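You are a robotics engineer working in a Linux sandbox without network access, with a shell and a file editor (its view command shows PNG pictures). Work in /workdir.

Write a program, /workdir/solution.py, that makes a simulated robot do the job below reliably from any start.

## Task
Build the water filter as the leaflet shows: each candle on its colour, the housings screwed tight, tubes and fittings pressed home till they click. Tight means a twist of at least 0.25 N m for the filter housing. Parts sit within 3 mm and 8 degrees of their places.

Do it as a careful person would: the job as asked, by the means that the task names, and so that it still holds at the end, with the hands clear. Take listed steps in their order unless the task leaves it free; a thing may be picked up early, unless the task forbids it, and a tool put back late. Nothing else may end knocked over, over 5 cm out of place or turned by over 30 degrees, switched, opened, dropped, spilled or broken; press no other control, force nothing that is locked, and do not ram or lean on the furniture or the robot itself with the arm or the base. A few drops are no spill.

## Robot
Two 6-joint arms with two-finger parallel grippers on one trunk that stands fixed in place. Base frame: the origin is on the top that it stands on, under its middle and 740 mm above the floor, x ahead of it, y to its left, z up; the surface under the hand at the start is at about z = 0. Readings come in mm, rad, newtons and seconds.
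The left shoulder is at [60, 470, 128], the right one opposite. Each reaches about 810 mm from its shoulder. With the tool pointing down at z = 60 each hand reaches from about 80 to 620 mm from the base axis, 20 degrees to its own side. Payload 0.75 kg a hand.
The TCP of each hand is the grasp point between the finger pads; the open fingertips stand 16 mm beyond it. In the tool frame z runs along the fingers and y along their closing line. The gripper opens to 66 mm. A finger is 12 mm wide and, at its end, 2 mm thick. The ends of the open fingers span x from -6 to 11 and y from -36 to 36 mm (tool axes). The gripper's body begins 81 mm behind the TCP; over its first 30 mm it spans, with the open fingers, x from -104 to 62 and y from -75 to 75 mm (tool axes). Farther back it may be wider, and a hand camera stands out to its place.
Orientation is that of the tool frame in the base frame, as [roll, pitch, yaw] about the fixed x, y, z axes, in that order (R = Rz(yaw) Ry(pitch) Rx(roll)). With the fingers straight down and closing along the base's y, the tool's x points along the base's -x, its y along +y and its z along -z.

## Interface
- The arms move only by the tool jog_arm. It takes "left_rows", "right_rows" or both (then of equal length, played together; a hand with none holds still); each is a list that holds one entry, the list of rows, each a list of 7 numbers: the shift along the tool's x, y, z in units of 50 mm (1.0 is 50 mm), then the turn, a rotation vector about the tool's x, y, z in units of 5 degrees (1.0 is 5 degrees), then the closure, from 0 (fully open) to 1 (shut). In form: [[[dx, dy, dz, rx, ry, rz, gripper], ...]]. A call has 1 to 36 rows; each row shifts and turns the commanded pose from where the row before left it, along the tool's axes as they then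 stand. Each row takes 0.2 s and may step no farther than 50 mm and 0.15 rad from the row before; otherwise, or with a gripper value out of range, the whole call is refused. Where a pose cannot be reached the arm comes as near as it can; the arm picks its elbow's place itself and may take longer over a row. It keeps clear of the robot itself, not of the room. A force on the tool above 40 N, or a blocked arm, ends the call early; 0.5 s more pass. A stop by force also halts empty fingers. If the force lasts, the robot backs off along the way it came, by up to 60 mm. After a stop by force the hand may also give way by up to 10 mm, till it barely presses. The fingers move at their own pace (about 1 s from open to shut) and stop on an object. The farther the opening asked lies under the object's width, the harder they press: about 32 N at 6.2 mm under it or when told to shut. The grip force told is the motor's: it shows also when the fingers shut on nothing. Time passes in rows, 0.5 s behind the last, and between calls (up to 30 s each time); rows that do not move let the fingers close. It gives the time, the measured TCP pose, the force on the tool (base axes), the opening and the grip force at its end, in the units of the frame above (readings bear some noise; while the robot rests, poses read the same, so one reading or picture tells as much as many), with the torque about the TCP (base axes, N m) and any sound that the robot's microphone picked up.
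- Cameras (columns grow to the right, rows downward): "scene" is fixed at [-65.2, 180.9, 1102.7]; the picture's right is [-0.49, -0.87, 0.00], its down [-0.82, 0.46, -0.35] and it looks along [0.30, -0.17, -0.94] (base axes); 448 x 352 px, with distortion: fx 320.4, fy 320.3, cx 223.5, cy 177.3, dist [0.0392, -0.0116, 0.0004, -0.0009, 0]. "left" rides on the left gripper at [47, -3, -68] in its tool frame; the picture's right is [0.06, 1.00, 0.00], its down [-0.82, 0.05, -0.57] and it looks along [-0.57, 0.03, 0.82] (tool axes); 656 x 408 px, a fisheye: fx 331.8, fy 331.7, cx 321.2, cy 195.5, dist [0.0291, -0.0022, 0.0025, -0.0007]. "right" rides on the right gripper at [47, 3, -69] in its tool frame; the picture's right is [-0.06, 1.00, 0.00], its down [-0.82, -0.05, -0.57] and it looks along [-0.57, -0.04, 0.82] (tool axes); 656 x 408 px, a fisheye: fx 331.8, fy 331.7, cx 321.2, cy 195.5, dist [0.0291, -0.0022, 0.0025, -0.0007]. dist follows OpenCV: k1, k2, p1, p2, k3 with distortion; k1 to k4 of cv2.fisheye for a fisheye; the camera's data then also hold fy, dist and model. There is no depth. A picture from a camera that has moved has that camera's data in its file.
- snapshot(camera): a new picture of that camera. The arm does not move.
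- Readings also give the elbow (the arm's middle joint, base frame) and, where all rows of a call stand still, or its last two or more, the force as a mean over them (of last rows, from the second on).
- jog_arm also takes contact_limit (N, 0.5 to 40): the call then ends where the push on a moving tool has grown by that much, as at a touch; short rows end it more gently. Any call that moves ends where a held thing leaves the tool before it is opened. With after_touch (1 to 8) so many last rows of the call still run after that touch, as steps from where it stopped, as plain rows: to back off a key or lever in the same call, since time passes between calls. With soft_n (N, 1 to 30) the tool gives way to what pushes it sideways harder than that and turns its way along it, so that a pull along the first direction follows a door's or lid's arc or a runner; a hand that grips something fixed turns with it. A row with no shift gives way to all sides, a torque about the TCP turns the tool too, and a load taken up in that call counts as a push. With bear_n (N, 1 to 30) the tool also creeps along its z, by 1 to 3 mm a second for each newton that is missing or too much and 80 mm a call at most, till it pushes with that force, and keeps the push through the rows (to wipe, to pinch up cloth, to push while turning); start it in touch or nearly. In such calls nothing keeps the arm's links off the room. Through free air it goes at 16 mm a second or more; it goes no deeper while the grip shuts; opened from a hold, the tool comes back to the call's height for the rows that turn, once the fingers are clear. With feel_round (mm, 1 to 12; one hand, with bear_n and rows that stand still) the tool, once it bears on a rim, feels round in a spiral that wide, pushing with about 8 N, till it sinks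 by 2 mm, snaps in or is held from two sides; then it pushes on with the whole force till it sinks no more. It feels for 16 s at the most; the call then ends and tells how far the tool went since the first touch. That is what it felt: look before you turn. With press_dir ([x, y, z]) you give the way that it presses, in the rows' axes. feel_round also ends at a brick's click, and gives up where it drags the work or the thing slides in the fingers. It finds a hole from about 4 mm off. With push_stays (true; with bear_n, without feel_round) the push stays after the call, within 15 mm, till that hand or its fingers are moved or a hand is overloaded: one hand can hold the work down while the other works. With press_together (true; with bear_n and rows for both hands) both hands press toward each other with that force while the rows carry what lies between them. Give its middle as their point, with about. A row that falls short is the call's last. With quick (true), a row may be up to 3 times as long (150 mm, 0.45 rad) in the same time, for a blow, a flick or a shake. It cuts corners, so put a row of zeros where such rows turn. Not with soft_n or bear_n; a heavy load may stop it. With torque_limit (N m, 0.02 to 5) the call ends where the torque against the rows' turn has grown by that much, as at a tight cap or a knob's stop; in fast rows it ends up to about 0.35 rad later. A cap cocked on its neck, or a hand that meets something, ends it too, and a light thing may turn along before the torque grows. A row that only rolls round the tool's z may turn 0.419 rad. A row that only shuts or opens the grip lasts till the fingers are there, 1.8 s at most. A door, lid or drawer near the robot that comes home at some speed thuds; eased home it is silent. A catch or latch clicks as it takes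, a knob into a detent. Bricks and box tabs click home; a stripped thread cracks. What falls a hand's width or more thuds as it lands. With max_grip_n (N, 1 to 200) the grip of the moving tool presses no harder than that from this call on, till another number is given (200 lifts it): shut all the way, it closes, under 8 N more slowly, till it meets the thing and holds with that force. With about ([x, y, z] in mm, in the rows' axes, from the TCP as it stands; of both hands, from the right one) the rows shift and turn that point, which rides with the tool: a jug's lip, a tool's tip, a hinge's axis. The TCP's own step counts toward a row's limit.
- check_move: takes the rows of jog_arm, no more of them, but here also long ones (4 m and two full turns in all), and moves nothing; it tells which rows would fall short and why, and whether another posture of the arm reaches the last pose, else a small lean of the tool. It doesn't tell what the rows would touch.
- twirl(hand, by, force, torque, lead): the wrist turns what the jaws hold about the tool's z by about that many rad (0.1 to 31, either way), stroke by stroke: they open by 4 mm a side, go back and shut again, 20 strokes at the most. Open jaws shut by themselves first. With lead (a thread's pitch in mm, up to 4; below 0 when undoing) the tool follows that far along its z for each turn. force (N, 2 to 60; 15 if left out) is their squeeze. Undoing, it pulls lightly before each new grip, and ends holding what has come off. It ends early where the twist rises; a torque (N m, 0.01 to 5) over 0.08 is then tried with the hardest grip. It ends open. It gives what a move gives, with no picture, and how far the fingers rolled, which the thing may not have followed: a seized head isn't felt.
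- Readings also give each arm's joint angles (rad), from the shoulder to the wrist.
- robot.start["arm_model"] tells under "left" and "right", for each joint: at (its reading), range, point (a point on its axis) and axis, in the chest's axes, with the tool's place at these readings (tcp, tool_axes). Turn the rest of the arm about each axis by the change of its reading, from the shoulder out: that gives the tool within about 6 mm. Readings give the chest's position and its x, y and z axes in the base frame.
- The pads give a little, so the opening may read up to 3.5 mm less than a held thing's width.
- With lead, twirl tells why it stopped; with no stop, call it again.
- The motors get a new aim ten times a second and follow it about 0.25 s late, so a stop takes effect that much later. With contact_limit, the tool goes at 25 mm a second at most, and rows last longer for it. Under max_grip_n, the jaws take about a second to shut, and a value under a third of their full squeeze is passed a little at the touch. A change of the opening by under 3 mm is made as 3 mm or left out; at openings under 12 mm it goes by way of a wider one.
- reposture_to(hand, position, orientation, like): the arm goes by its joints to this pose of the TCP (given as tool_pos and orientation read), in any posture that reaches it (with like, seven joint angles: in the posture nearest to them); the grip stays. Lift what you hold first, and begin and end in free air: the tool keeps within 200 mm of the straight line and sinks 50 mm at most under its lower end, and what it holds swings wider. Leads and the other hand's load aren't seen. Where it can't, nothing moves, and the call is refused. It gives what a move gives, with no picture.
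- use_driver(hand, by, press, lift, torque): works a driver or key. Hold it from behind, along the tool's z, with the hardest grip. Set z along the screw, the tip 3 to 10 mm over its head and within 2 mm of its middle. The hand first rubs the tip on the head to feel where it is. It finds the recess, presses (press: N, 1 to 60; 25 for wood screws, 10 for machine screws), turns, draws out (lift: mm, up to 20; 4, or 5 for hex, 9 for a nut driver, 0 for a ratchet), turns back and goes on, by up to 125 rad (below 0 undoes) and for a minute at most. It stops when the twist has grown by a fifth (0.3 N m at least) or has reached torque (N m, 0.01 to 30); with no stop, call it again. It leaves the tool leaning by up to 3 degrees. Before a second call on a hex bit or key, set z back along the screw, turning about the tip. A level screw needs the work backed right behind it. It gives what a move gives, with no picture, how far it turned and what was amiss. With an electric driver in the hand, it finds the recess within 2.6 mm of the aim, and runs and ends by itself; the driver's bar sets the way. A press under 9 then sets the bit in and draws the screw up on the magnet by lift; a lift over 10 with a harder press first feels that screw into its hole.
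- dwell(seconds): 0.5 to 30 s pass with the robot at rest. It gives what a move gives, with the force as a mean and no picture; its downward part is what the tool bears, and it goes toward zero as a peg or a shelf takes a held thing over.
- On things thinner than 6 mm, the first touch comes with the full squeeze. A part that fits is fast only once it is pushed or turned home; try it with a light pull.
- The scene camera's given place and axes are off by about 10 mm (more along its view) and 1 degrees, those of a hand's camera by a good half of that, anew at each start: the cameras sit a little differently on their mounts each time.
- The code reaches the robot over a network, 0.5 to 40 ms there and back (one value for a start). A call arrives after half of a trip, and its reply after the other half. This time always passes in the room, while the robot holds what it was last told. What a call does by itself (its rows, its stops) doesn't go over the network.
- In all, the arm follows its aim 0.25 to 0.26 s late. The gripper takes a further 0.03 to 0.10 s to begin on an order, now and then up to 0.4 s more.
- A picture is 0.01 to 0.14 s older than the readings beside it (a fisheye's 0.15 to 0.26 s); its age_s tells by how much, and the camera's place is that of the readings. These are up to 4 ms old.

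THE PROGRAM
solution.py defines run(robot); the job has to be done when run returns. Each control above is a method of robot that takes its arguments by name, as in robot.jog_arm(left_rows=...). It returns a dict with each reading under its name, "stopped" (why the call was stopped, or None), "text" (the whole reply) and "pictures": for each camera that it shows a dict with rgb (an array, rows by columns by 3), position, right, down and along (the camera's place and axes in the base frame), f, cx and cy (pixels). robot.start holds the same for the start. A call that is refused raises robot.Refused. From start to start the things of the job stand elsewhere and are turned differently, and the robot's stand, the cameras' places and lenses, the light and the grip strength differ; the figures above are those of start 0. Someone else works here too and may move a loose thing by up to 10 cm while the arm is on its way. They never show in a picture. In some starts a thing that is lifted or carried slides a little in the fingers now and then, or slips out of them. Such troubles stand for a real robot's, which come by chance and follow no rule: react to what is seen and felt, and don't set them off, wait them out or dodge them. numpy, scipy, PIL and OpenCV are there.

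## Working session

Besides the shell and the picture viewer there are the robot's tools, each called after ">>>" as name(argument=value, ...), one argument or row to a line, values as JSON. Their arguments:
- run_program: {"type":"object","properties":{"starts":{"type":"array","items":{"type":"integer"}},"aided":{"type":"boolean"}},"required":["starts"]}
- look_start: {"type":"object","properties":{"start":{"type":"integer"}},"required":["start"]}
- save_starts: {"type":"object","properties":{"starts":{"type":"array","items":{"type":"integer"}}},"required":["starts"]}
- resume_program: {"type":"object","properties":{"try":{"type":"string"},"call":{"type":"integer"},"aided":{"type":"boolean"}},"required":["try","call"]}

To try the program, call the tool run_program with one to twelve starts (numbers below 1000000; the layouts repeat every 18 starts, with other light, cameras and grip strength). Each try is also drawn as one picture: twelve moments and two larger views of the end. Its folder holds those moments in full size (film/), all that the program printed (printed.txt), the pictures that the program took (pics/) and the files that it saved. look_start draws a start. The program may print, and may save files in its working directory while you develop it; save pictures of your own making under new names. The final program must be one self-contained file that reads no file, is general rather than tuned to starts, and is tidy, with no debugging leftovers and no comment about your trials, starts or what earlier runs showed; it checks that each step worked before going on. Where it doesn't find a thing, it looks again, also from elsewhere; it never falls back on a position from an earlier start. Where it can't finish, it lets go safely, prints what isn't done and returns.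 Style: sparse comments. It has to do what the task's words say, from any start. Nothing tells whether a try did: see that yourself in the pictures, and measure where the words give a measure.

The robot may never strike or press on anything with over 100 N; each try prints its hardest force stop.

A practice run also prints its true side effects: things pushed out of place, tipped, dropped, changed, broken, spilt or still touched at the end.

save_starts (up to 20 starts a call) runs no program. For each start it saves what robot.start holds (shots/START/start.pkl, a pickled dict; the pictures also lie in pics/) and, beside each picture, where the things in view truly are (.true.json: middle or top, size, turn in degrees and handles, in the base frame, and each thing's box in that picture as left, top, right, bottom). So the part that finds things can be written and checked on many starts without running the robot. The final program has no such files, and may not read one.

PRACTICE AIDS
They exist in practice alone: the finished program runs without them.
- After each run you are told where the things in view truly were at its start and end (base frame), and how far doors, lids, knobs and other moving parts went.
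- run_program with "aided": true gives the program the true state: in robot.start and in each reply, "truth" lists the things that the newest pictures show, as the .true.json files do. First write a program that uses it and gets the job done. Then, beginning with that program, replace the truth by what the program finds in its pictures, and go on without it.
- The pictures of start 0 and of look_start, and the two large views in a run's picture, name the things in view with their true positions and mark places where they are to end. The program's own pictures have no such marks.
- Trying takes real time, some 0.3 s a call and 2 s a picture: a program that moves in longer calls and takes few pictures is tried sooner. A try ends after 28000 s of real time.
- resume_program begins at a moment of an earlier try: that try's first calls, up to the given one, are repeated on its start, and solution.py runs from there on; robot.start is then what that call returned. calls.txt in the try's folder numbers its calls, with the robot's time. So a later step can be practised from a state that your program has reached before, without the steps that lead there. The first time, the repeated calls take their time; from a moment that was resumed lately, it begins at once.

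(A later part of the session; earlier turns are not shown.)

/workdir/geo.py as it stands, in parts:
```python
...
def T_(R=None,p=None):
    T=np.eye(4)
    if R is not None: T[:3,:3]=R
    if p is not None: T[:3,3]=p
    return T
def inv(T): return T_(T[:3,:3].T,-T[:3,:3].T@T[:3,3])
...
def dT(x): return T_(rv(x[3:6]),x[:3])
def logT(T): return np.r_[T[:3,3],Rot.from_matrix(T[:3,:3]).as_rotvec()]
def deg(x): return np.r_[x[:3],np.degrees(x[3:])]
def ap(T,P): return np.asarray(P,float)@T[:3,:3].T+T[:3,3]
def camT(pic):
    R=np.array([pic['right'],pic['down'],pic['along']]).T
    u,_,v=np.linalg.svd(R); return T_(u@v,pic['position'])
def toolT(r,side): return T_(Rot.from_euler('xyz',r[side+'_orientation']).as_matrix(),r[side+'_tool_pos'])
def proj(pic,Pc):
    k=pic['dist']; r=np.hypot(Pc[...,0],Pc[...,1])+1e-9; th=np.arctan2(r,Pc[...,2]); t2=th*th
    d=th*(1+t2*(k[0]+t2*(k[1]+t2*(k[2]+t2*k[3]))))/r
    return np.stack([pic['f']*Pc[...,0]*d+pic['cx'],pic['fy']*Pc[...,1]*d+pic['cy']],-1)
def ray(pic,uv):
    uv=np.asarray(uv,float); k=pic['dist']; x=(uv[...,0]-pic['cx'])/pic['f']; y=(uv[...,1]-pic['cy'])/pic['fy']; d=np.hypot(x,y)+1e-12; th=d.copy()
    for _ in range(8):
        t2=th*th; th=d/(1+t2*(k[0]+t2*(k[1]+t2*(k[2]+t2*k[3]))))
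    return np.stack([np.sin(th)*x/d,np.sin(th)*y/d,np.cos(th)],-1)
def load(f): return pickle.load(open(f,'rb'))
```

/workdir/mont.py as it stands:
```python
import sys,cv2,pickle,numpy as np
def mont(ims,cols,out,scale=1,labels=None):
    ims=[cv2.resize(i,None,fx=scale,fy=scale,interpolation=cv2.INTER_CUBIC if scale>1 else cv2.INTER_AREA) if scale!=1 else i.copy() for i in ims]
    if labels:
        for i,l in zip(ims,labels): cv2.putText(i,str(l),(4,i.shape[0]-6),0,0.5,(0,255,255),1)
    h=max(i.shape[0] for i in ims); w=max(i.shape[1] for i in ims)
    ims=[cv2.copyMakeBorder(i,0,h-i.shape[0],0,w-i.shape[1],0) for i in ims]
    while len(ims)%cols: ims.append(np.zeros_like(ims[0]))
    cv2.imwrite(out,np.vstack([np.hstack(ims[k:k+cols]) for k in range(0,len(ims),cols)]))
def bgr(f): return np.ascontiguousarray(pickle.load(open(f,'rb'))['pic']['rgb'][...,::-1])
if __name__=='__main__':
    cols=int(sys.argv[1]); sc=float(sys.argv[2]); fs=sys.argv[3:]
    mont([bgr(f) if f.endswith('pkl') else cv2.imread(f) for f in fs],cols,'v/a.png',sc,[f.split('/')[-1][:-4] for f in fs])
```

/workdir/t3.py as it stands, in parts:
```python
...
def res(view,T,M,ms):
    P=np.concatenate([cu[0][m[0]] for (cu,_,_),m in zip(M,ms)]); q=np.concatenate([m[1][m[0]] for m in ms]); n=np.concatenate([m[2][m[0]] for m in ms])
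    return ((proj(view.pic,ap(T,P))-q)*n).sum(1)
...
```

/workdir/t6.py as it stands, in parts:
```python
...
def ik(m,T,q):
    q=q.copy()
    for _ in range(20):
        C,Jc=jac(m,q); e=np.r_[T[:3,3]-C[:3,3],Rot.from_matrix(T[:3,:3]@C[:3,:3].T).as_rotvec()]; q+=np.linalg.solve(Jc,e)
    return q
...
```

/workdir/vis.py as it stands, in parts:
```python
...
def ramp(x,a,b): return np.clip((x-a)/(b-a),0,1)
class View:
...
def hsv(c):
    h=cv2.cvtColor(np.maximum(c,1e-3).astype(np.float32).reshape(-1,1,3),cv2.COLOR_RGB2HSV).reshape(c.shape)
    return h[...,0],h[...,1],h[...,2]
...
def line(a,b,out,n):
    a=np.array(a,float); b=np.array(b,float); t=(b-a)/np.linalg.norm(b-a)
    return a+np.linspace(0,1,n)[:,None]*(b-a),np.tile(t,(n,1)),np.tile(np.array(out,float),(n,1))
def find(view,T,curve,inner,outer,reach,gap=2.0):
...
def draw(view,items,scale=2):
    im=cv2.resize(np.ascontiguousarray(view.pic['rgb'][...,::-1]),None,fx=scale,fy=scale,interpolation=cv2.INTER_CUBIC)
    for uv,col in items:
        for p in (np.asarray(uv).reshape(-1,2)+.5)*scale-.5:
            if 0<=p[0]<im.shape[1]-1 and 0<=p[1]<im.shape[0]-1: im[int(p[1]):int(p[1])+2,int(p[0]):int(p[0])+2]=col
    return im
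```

```bash
cd /workdir; cat > t7.py <<'EOF'
from t6 import *
d='runs/005_start0/'; st=load(d+'start.pkl'); m=st['arm_model']['right']
for f,sl in (('log',np.r_[0:30,30:46:1,60:76:1]),('log2',np.r_[0:24])):
    L=load(d+f+'.pkl')
    for i in sl:
        e=L[i]; r=e['r']; q=np.array(r['right_joint angles'])[J]; qc=ik(m,T_(e['cR'],e['cp']),q)
        if f=='log2' or i%2==0: print(i,e['cp'],'err',np.array(r['right_tool_pos'])-e['cp'],((q-qc)*1000).round().astype(int),r['right_force'])
for r in load(d+'log3.pkl'): print(r['right_tool_pos'],r['right_orientation'],r['right_joint angles'],r['right_force'])
EOF
python3 t7.py; python3 mont.py 3 1 runs/005_start0/{f025,f050,f090,f100,g050,g100}.pkl
```

```text
0 [ 250.  -170.   108.5] err [0.9 2.1 4. ] [  6   2 -16 -11  13  11] [-0.3, 1.3, 3.8]
2 [ 250.  -170.   105.5] err [0.5 1.1 3.3] [  6  -1 -12 -11  12  11] [-0.2, 3.1, 3.4]
4 [ 250.  -170.   102.5] err [0.8 1.1 3. ] [  6  -1 -11 -11   9  11] [-0.8, 0.9, 4.0]
6 [ 250.  -170.    99.5] err [0.8 1.4 2.8] [  6   0  -9 -11   8  11] [-1.0, 1.2, 3.9]
8 [ 250.  -170.    96.5] err [0.9 1.5 3.2] [  6   0 -11 -11  10  11] [-0.1, 1.4, 3.8]
10 [ 250.  -170.    96.5] err [0.6 0.9 1.1] [  6   1  -8 -11   6  11] [-1.1, 0.0, 1.2]
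12 [ 250.  -170.    99.5] err [-0.7 -0.8 -1.8] [  6   5  -2 -11   7  11] [-2.3, -2.4, -0.6]
14 [ 250.  -170.   102.5] err [-1.2 -2.2 -4.4] [  6   9   3 -11   5  11] [-3.1, -2.9, -2.6]
16 [ 250.  -170.   105.5] err [-1.7 -2.6 -6.6] [  6  13   6 -11   5  11] [-1.8, -1.0, -3.5]
18 [ 250.  -170.   108.5] err [-1.6 -2.3 -7.2] [  6  17   3 -11   7  11] [-0.7, -0.3, -5.1]
20 [ 250.  -170.   108.5] err [-1.8 -2.5 -6.5] [  6  17   1 -11  11  11] [0.1, 1.1, -4.3]
22 [ 250.  -170.   105.5] err [-0.5 -0.5 -3.3] [  6  13  -5 -11  10  11] [1.1, 5.0, -0.9]
24 [ 250.  -170.   102.5] err [ 0.4  0.8 -0.8] [  6   9  -9 -11   9  11] [2.2, 5.2, 1.4]
26 [ 250.  -170.    99.5] err [1.4 0.6 0.9] [  3   5 -11 -11  10   7] [2.1, 3.1, 2.4]
28 [ 250.  -170.    96.5] err [1.3 0.3 1.6] [  3   1  -8 -11   8   7] [0.5, 2.6, 2.8]
30 [ 248.5 -170.    95. ] err [3.1 0.5 2.4] [ -1   2 -12 -11   8   3] [1.6, 1.0, 3.9]
32 [ 245.5 -170.    95. ] err [ 4.8 -1.1  0.6] [ -8   6 -11 -11   8  -4] [2.3, 3.4, 0.8]
34 [ 242.5 -170.    95. ] err [ 3.9 -1.4 -1.6] [ -5  11  -8 -11   9   0] [4.2, 5.2, 0.8]
36 [ 239.5 -170.    95. ] err [ 4.2 -1.  -3. ] [ -5  16 -11 -11   7   1] [5.0, 5.5, 0.4]
38 [ 236.5 -170.    95. ] err [ 4.2 -0.8 -3.8] [ -6  20 -10 -11   8  -1] [5.6, 7.8, -0.8]
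40 [ 236.5 -170.    95. ] err [ 2.2 -1.1 -4. ] [ -2  15  -6 -11   7   2] [2.4, 3.9, -1.9]
42 [ 239.5 -170.    95. ] err [-0.9 -1.2 -4. ] [  6  11   0 -11   6  10] [0.5, 2.2, -2.6]
44 [ 242.5 -170.    95. ] err [-1.7 -2.5 -3.6] [  6   6   6 -11   5  12] [-3.3, -3.3, -3.2]
60 [ 235.  -171.5   95. ] err [ 2.8 -0.3 -3.8] [ -2  18  -9 -11   7   3] [4.8, 6.7, -0.9]
62 [ 235.  -174.5   95. ] err [ 1.6  0.3 -3.6] [  2  19 -11 -11   7   7] [4.0, 7.7, -1.0]
64 [ 235.  -177.5   95. ] err [ 0.3  1.4 -3.3] [  6  18 -10 -11   7  12] [3.0, 7.5, -0.5]
66 [ 235.  -180.5   95. ] err [ 0.7  1.  -3.1] [  4  19 -11 -11   9  11] [3.5, 7.5, -0.5]
68 [ 235.  -183.5   95. ] err [ 0.8  1.  -3.1] [  6  19 -12 -11  10  12] [3.9, 7.6, -0.9]
70 [ 235.  -183.5   95. ] err [ 1.1 -1.  -2.9] [  1  14  -6 -11  10   7] [1.6, 4.4, -1.1]
72 [ 235.  -180.5   95. ] err [ 1.2 -3.8 -2.9] [ -4   7   3 -11   6   2] [-1.2, -2.6, -2.8]
74 [ 235.  -177.5   95. ] err [ 1.9 -5.4 -2.5] [ -7   0   7 -11   6   0] [-3.1, -7.8, -1.8]
0 [ 235. -185.  110.] err [-1.9 -2.1 -7.6] [  8  18   5 -11   3  12] [-0.8, 1.4, -6.1]
1 [ 235. -185.   95.] err [0.7 1.6 2.7] [  6  -2 -10 -11   9  12] [-1.1, 0.5, 4.2]
2 [ 235. -185.   90.] err [0.8 1.  2.3] [  6   0  -8 -11   7  11] [-0.8, 0.4, 4.1]
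3 [ 235. -185.  110.] err [-1.3 -3.  -8.2] [  5  18   9 -11   1  11] [-0.5, 0.9, -5.0]
4 [ 235. -185.   95.] err [1.2 0.7 2.4] [  5  -2  -8 -11   7  11] [0.2, 1.1, 3.3]
5 [ 235. -185.   90.] err [1.2 0.7 2.5] [  5  -2  -6 -11   7  11] [-0.7, 0.6, 3.9]
6 [ 235. -185.  110.] err [-1.3 -3.5 -7.7] [  5  16   9 -11   3   9] [-1.3, 0.4, -4.4]
7 [ 235. -185.   95.] err [1.2 0.4 2.8] [  5  -3  -8 -11   9  11] [0.4, 1.0, 3.3]
8 [ 235. -185.   90.] err [1.3 1.  2.4] [  5   0  -8 -11   7  11] [0.3, 0.0, 3.5]
9 [ 235. -185.  110.] err [-0.6 -2.4 -8.4] [  5  21   5 -11   1   9] [0.4, -0.2, -5.4]
10 [ 235. -185.   95.] err [1.8 1.  2.1] [  3   2 -10 -11   7   9] [-1.1, 0.9, 3.9]
11 [ 235. -185.   90.] err [2.4 0.9 2.2] [  1   2  -8 -11   7   7] [0.5, 1.6, 3.9]
12 [ 236. -184.  110.] err [-0.6 -2.9 -9. ] [  2  21   9 -11  -2   8] [-0.9, 0.6, -5.1]
13 [ 236. -184.   95.] err [2.1 0.4 2.2] [  2   1  -8 -11   6   8] [-0.1, 1.4, 3.2]
14 [ 236. -184.   90.] err [2.1 0.8 2.1] [  2   3 -10 -11   7   8] [-0.3, 1.3, 3.5]
15 [ 237. -183.  110.] err [-1.  -3.5 -8.6] [  3  18  10 -11  -1   9] [-0.6, 0.4, -5.2]
16 [ 237. -183.   95.] err [1.7 0.6 2.4] [  3  -1  -8 -11   7   9] [0.0, 0.9, 3.2]
17 [ 237. -183.   90.] err [1.4 0.5 1.2] [  3   1  -5 -11   2   9] [0.0, 0.0, 4.0]
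18 [ 238. -182.  110.] err [ -1.4  -3.6 -10.3] [  4  20  13 -11  -4   9] [-1.0, 1.4, -5.1]
19 [ 238. -182.   95.] err [1.6 0.8 0.8] [  4   4  -7 -11   3   9] [0.4, 0.7, 3.9]
20 [ 238. -182.   90.] err [1.5 0.7 0.9] [  4   1  -7 -11   3   9] [0.0, 1.7, 3.0]
21 [ 239. -181.  110.] err [ -1.  -3. -10.] [  5  20  11 -11  -3  10] [-0.6, 0.2, -4.7]
22 [ 239. -181.   95.] err [1.3 1.  1.8] [  3   2  -8 -11   5  10] [-0.9, 0.7, 2.8]
23 [ 239. -181.   90.] err [1.1 0.8 0.9] [  3   1  -6 -11   2  10] [-0.1, 1.2, 3.4]
[240.1, -180.2, 90.9] [-3.138, 0.011, 3.141] [1.019, 0.044, 0.0, 1.991, -0.01, 1.105, 1.025] [0.5, 1.2, 3.8]
[240.1, -180.2, 90.9] [-3.138, 0.011, 3.141] [1.019, 0.044, 0.0, 1.991, -0.01, 1.105, 1.025] [0.5, 1.2, 3.0]
[240.1, -180.2, 90.9] [-3.138, 0.011, 3.141] [1.019, 0.044, 0.0, 1.991, -0.01, 1.105, 1.025] [0.4, 0.6, 4.3]
[240.1, -180.2, 90.9] [-3.138, 0.011, 3.141] [1.019, 0.044, 0.0, 1.991, -0.01, 1.105, 1.025] [-0.6, 0.6, 3.0]
```

View /workdir/v/a.png

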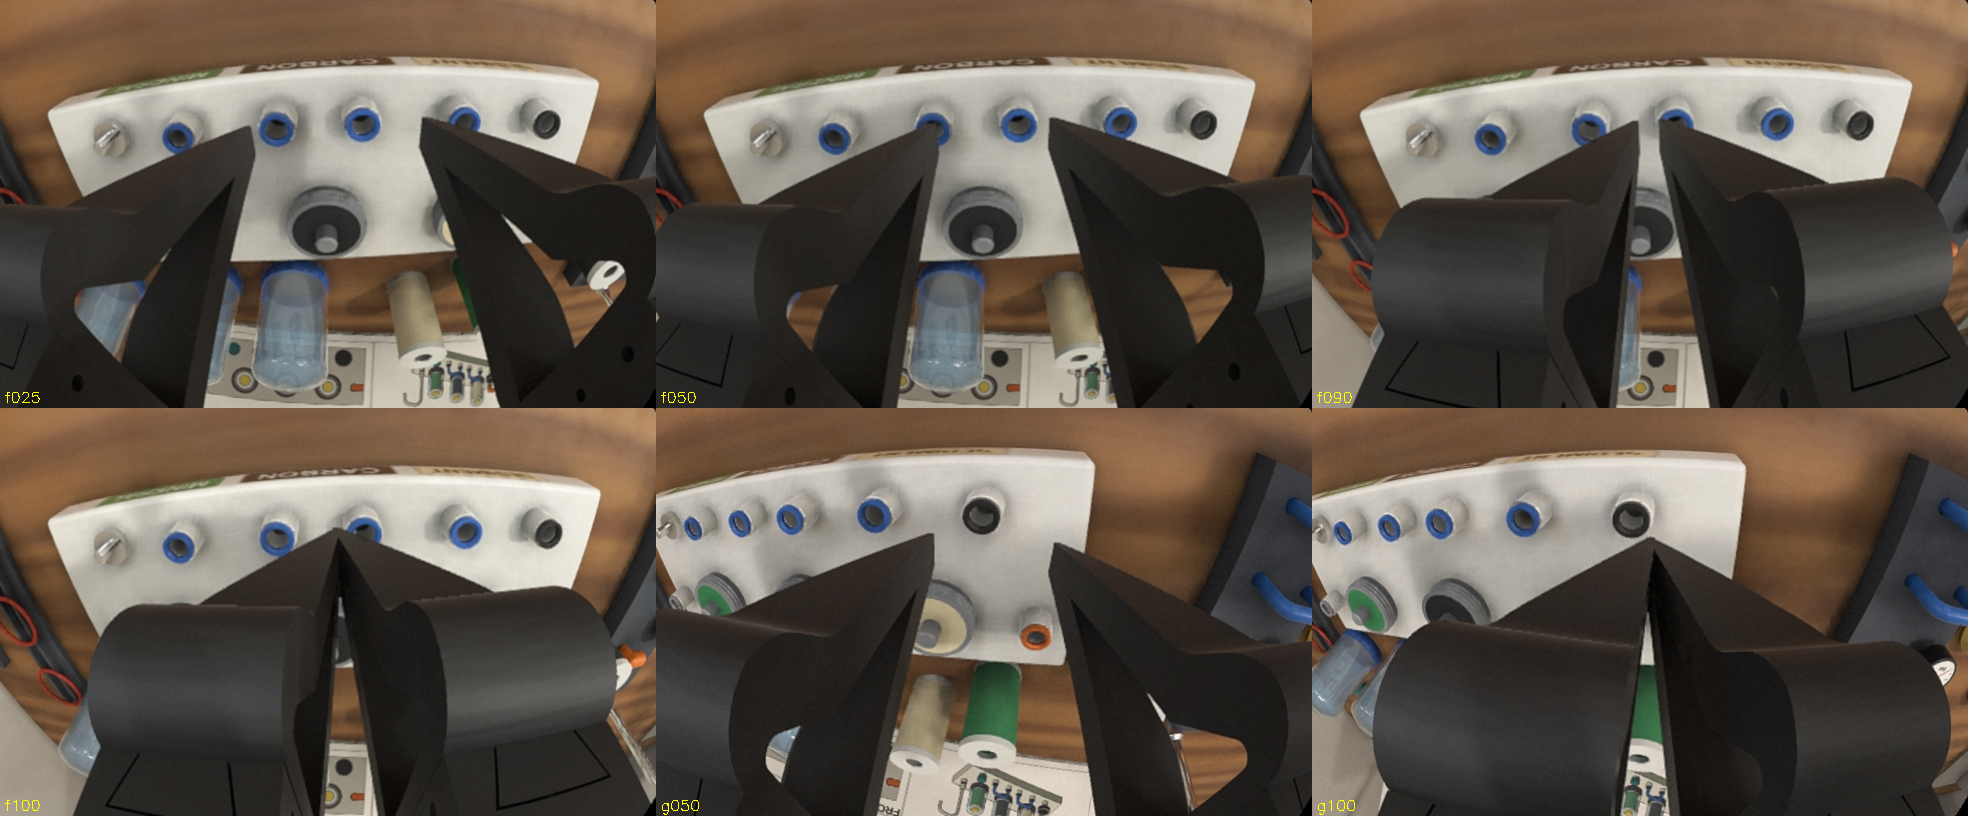

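```bash
cd /workdir
cat > t8.py <<'EOF'
from vis import *
from mont import mont
d='runs/005_start0/'
for n in 'f000 f025 f050 f075 f090 f100 g000 g025 g050'.split():
    e=load(d+n+'.pkl'); print(n,e['r'][e['side']+'_gripper_width'],e['r'][e['side']+'_finger_force'],e['r']['t'])
ims=[]
for n,b in (('f000',(190,100,290,200)),('f025',(200,100,300,200)),('f025',(390,100,490,200)),('f090',(290,100,390,200)),('g025',(200,100,300,200)),('g050',(360,110,460,210))):
    im=load(d+n+'.pkl')['pic']['rgb'][b[1]:b[3],b[0]:b[2],::-1]; ims.append((255*(im/255.)**.55).astype(np.uint8))
mont(ims,6,'v/a.png',3)
EOF
python3 t8.py
```

```text
f000 65.9 0.1 14.7
f025 49.9 0.1 7.4
f050 33.1 0.1 8.8
f075 17.2 0.1 10.1
f090 5.9 0.1 11.4
f100 0.0 24.7 12.8
g000 65.9 0.2 134.2
g025 49.9 0.0 126.7
g050 33.1 0.0 128.1
```

View /workdir/v/a.png

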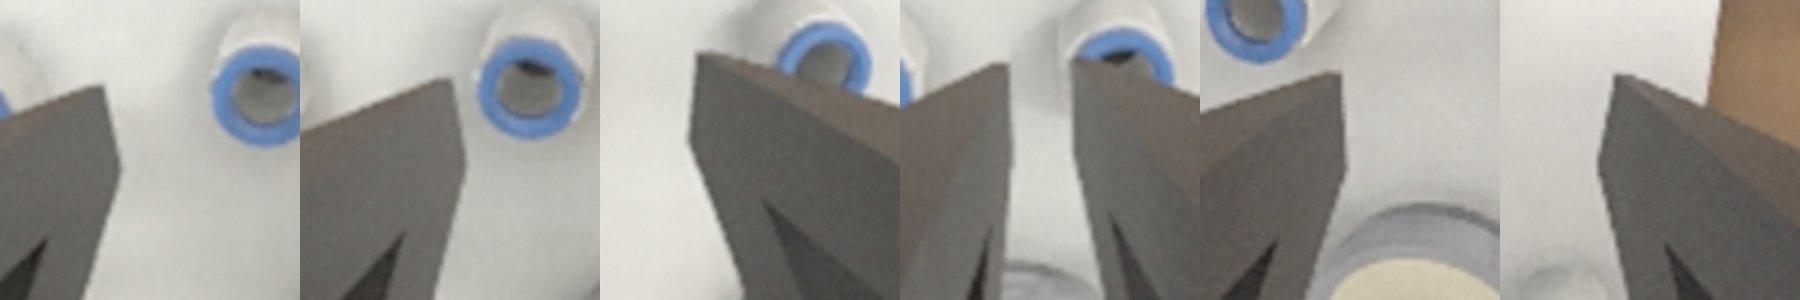

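```bash
cd /workdir; cat > t9.py <<'EOF'
import vis
from vis import *
from mont import mont
ot=vis.tint
def tint2(c,name):
    if name=='finger':
        h,s,v=hsv(c); return ramp(v,.40,.28)
    return ot(c,name)
vis.tint=tint2
XN={}
for s in('left','right'):
    Ts=[inv(toolT(d,s))@camT(d['pictures'][s]) for d in [load(f'shots/{i}/start.pkl') for i in range(18)]]
    XN[s]=T_(Rot.from_matrix([T[:3,:3] for T in Ts]).mean().as_matrix(),np.median([T[:3,3] for T in Ts],0)); print(s,deg(logT(XN[s])))
X0=XN['right']@dT([-4.16,4.16,-1.47,*np.radians([-.29,.1,-.2])])
pic=load('runs/005_start0/f025.pkl')['pic']
def onplane(uv,y):
    d=X0[:3,:3]@ray(pic,uv); return X0[:3,3]+d*(y-X0[1,3])/d[1]
print(onplane((250,126),-25),onplane((255,154),-25),onplane((215,405),-25),onplane((422,118),25),onplane((420,148),25),onplane((497,405),25))
def fingers(F,w):
    xa,xb,zt,y0,xc,yc,t,xd,yd=F; M=[]
    for s in(-1,1):
        A=np.array([xa,s*(w/2+y0),zt]);B=np.array([xb,s*(w/2+y0),zt]);C=np.array([xc,s*(w/2+yc),-40]);E=A+[0,s*t,0];D=np.array([xd,s*(w/2+yd),-20])
        M+=[line(A+.15*(B-A),A+.85*(B-A),[0,-s,1],12),line(B+.05*(C-B),C,[-1,-s,0],30),line(E+.05*(D-E),D,[1,s,1],30)]
    return [(m,'finger','any') for m in M]
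def meas(view,T,M,reach): return [find(view,T,cu,a,b,reach) for cu,a,b in M]
from t3 import res
if __name__=='__main__':
    F=np.array([5,-5,16,0,-12,0,1.5,12,20.]); 
    sets=[('right',[load(f'runs/005_start0/f{g:03d}.pkl') for g in (0,25,50,75)],X0)]
    sets.append(('left',[load(f'runs/005_start0/g{g:03d}.pkl') for g in (0,25,50,75)],XN['left']))
    sets=[[s,[(View(e['pic']),e['r'][s+'_gripper_width']) for e in D],X,X] for s,D,X in sets]
    def solve(sets,F,reaches,free=True):
        for reach in reaches:
            MS=[[meas(v,inv(X),fingers(F,w),reach) for v,w in vs] for s,vs,X,_ in sets]
            def f(x):
                r=[x[:9]/30 if free else x[:9]*1000]
                for (s,vs,X,XP),ms,e in zip(sets,MS,x[9:].reshape(-1,6)):
                    for (v,w),m in zip(vs,ms): r.append(res(v,inv(X@dT(e)),fingers(F+x[:9],w),m))
                    r.append(logT(inv(XP)@X@dT(e))/([.1,.1,.1,.001,.001,.001] if XP is X0 else [10,10,10,.01,.01,.01]))
                return np.concatenate(r)
            o=least_squares(f,np.zeros(9+6*len(sets)),loss='soft_l1',f_scale=max(.3,reach/5),x_scale='jac',max_nfev=15)
            F=F+o.x[:9]
            for st,e in zip(sets,o.x[9:].reshape(-1,6)): st[2]=st[2]@dT(e)
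        return F,o.fun,MS
    F,r,MS=solve(sets[:1],F,(40,25,12,6,3,2)); print(F,np.median(abs(r)),len(r))
    solve(sets[1:],F,(40,25,12,6,3),False)
    F,r,MS=solve(sets,F,(3,2)); print(F,np.median(abs(r)),len(r),[deg(logT(inv(XN[s[0]])@s[2])) for s in sets])
    ims=[]
    for i,j in((0,0),(0,2),(1,1)):
        v,w=sets[i][1][j]; ims.append(draw(v,[(proj(v.pic,ap(inv(sets[i][2]),np.concatenate([m[0][0] for m in fingers(F,w)]))),(0,0,255)),(np.concatenate([m[1][m[0]] for m in MS[i][j]]),(0,255,0))],1))
    mont(ims,3,'v/a.png'); pickle.dump((F,XN),open('F.pkl','wb'))
EOF
time python3 t9.py
```

```text
left [ 47.19  -2.91 -69.43 -28.1  -26.48  83.63]
right [ 47.13   2.44 -69.27 -26.89 -28.55  90.21]
[  7.68 -25.    16.43] [ -1.85 -25.    16.6 ] [-15.73 -25.   -53.1 ] [ 8.74 25.   14.05] [-0.55 25.   13.16] [-11.69  25.   -57.31]
[  8.74  -1.17  14.85  -0.22 -21.27   5.4    1.61  15.59  16.82] 0.11495218280299624 539
[  8.66  -1.18  14.76  -0.24 -21.17   5.36   1.97  15.54  17.01] 0.10712945150763623 1079 [array([-4.05,  4.16, -1.47, -0.29, -0.14, -0.09]), array([-4.13,  0.28,  3.17, -0.44,  0.14, -0.52])]
real	0m3.876s
user	0m3.651s
sys	0m0.332s
```

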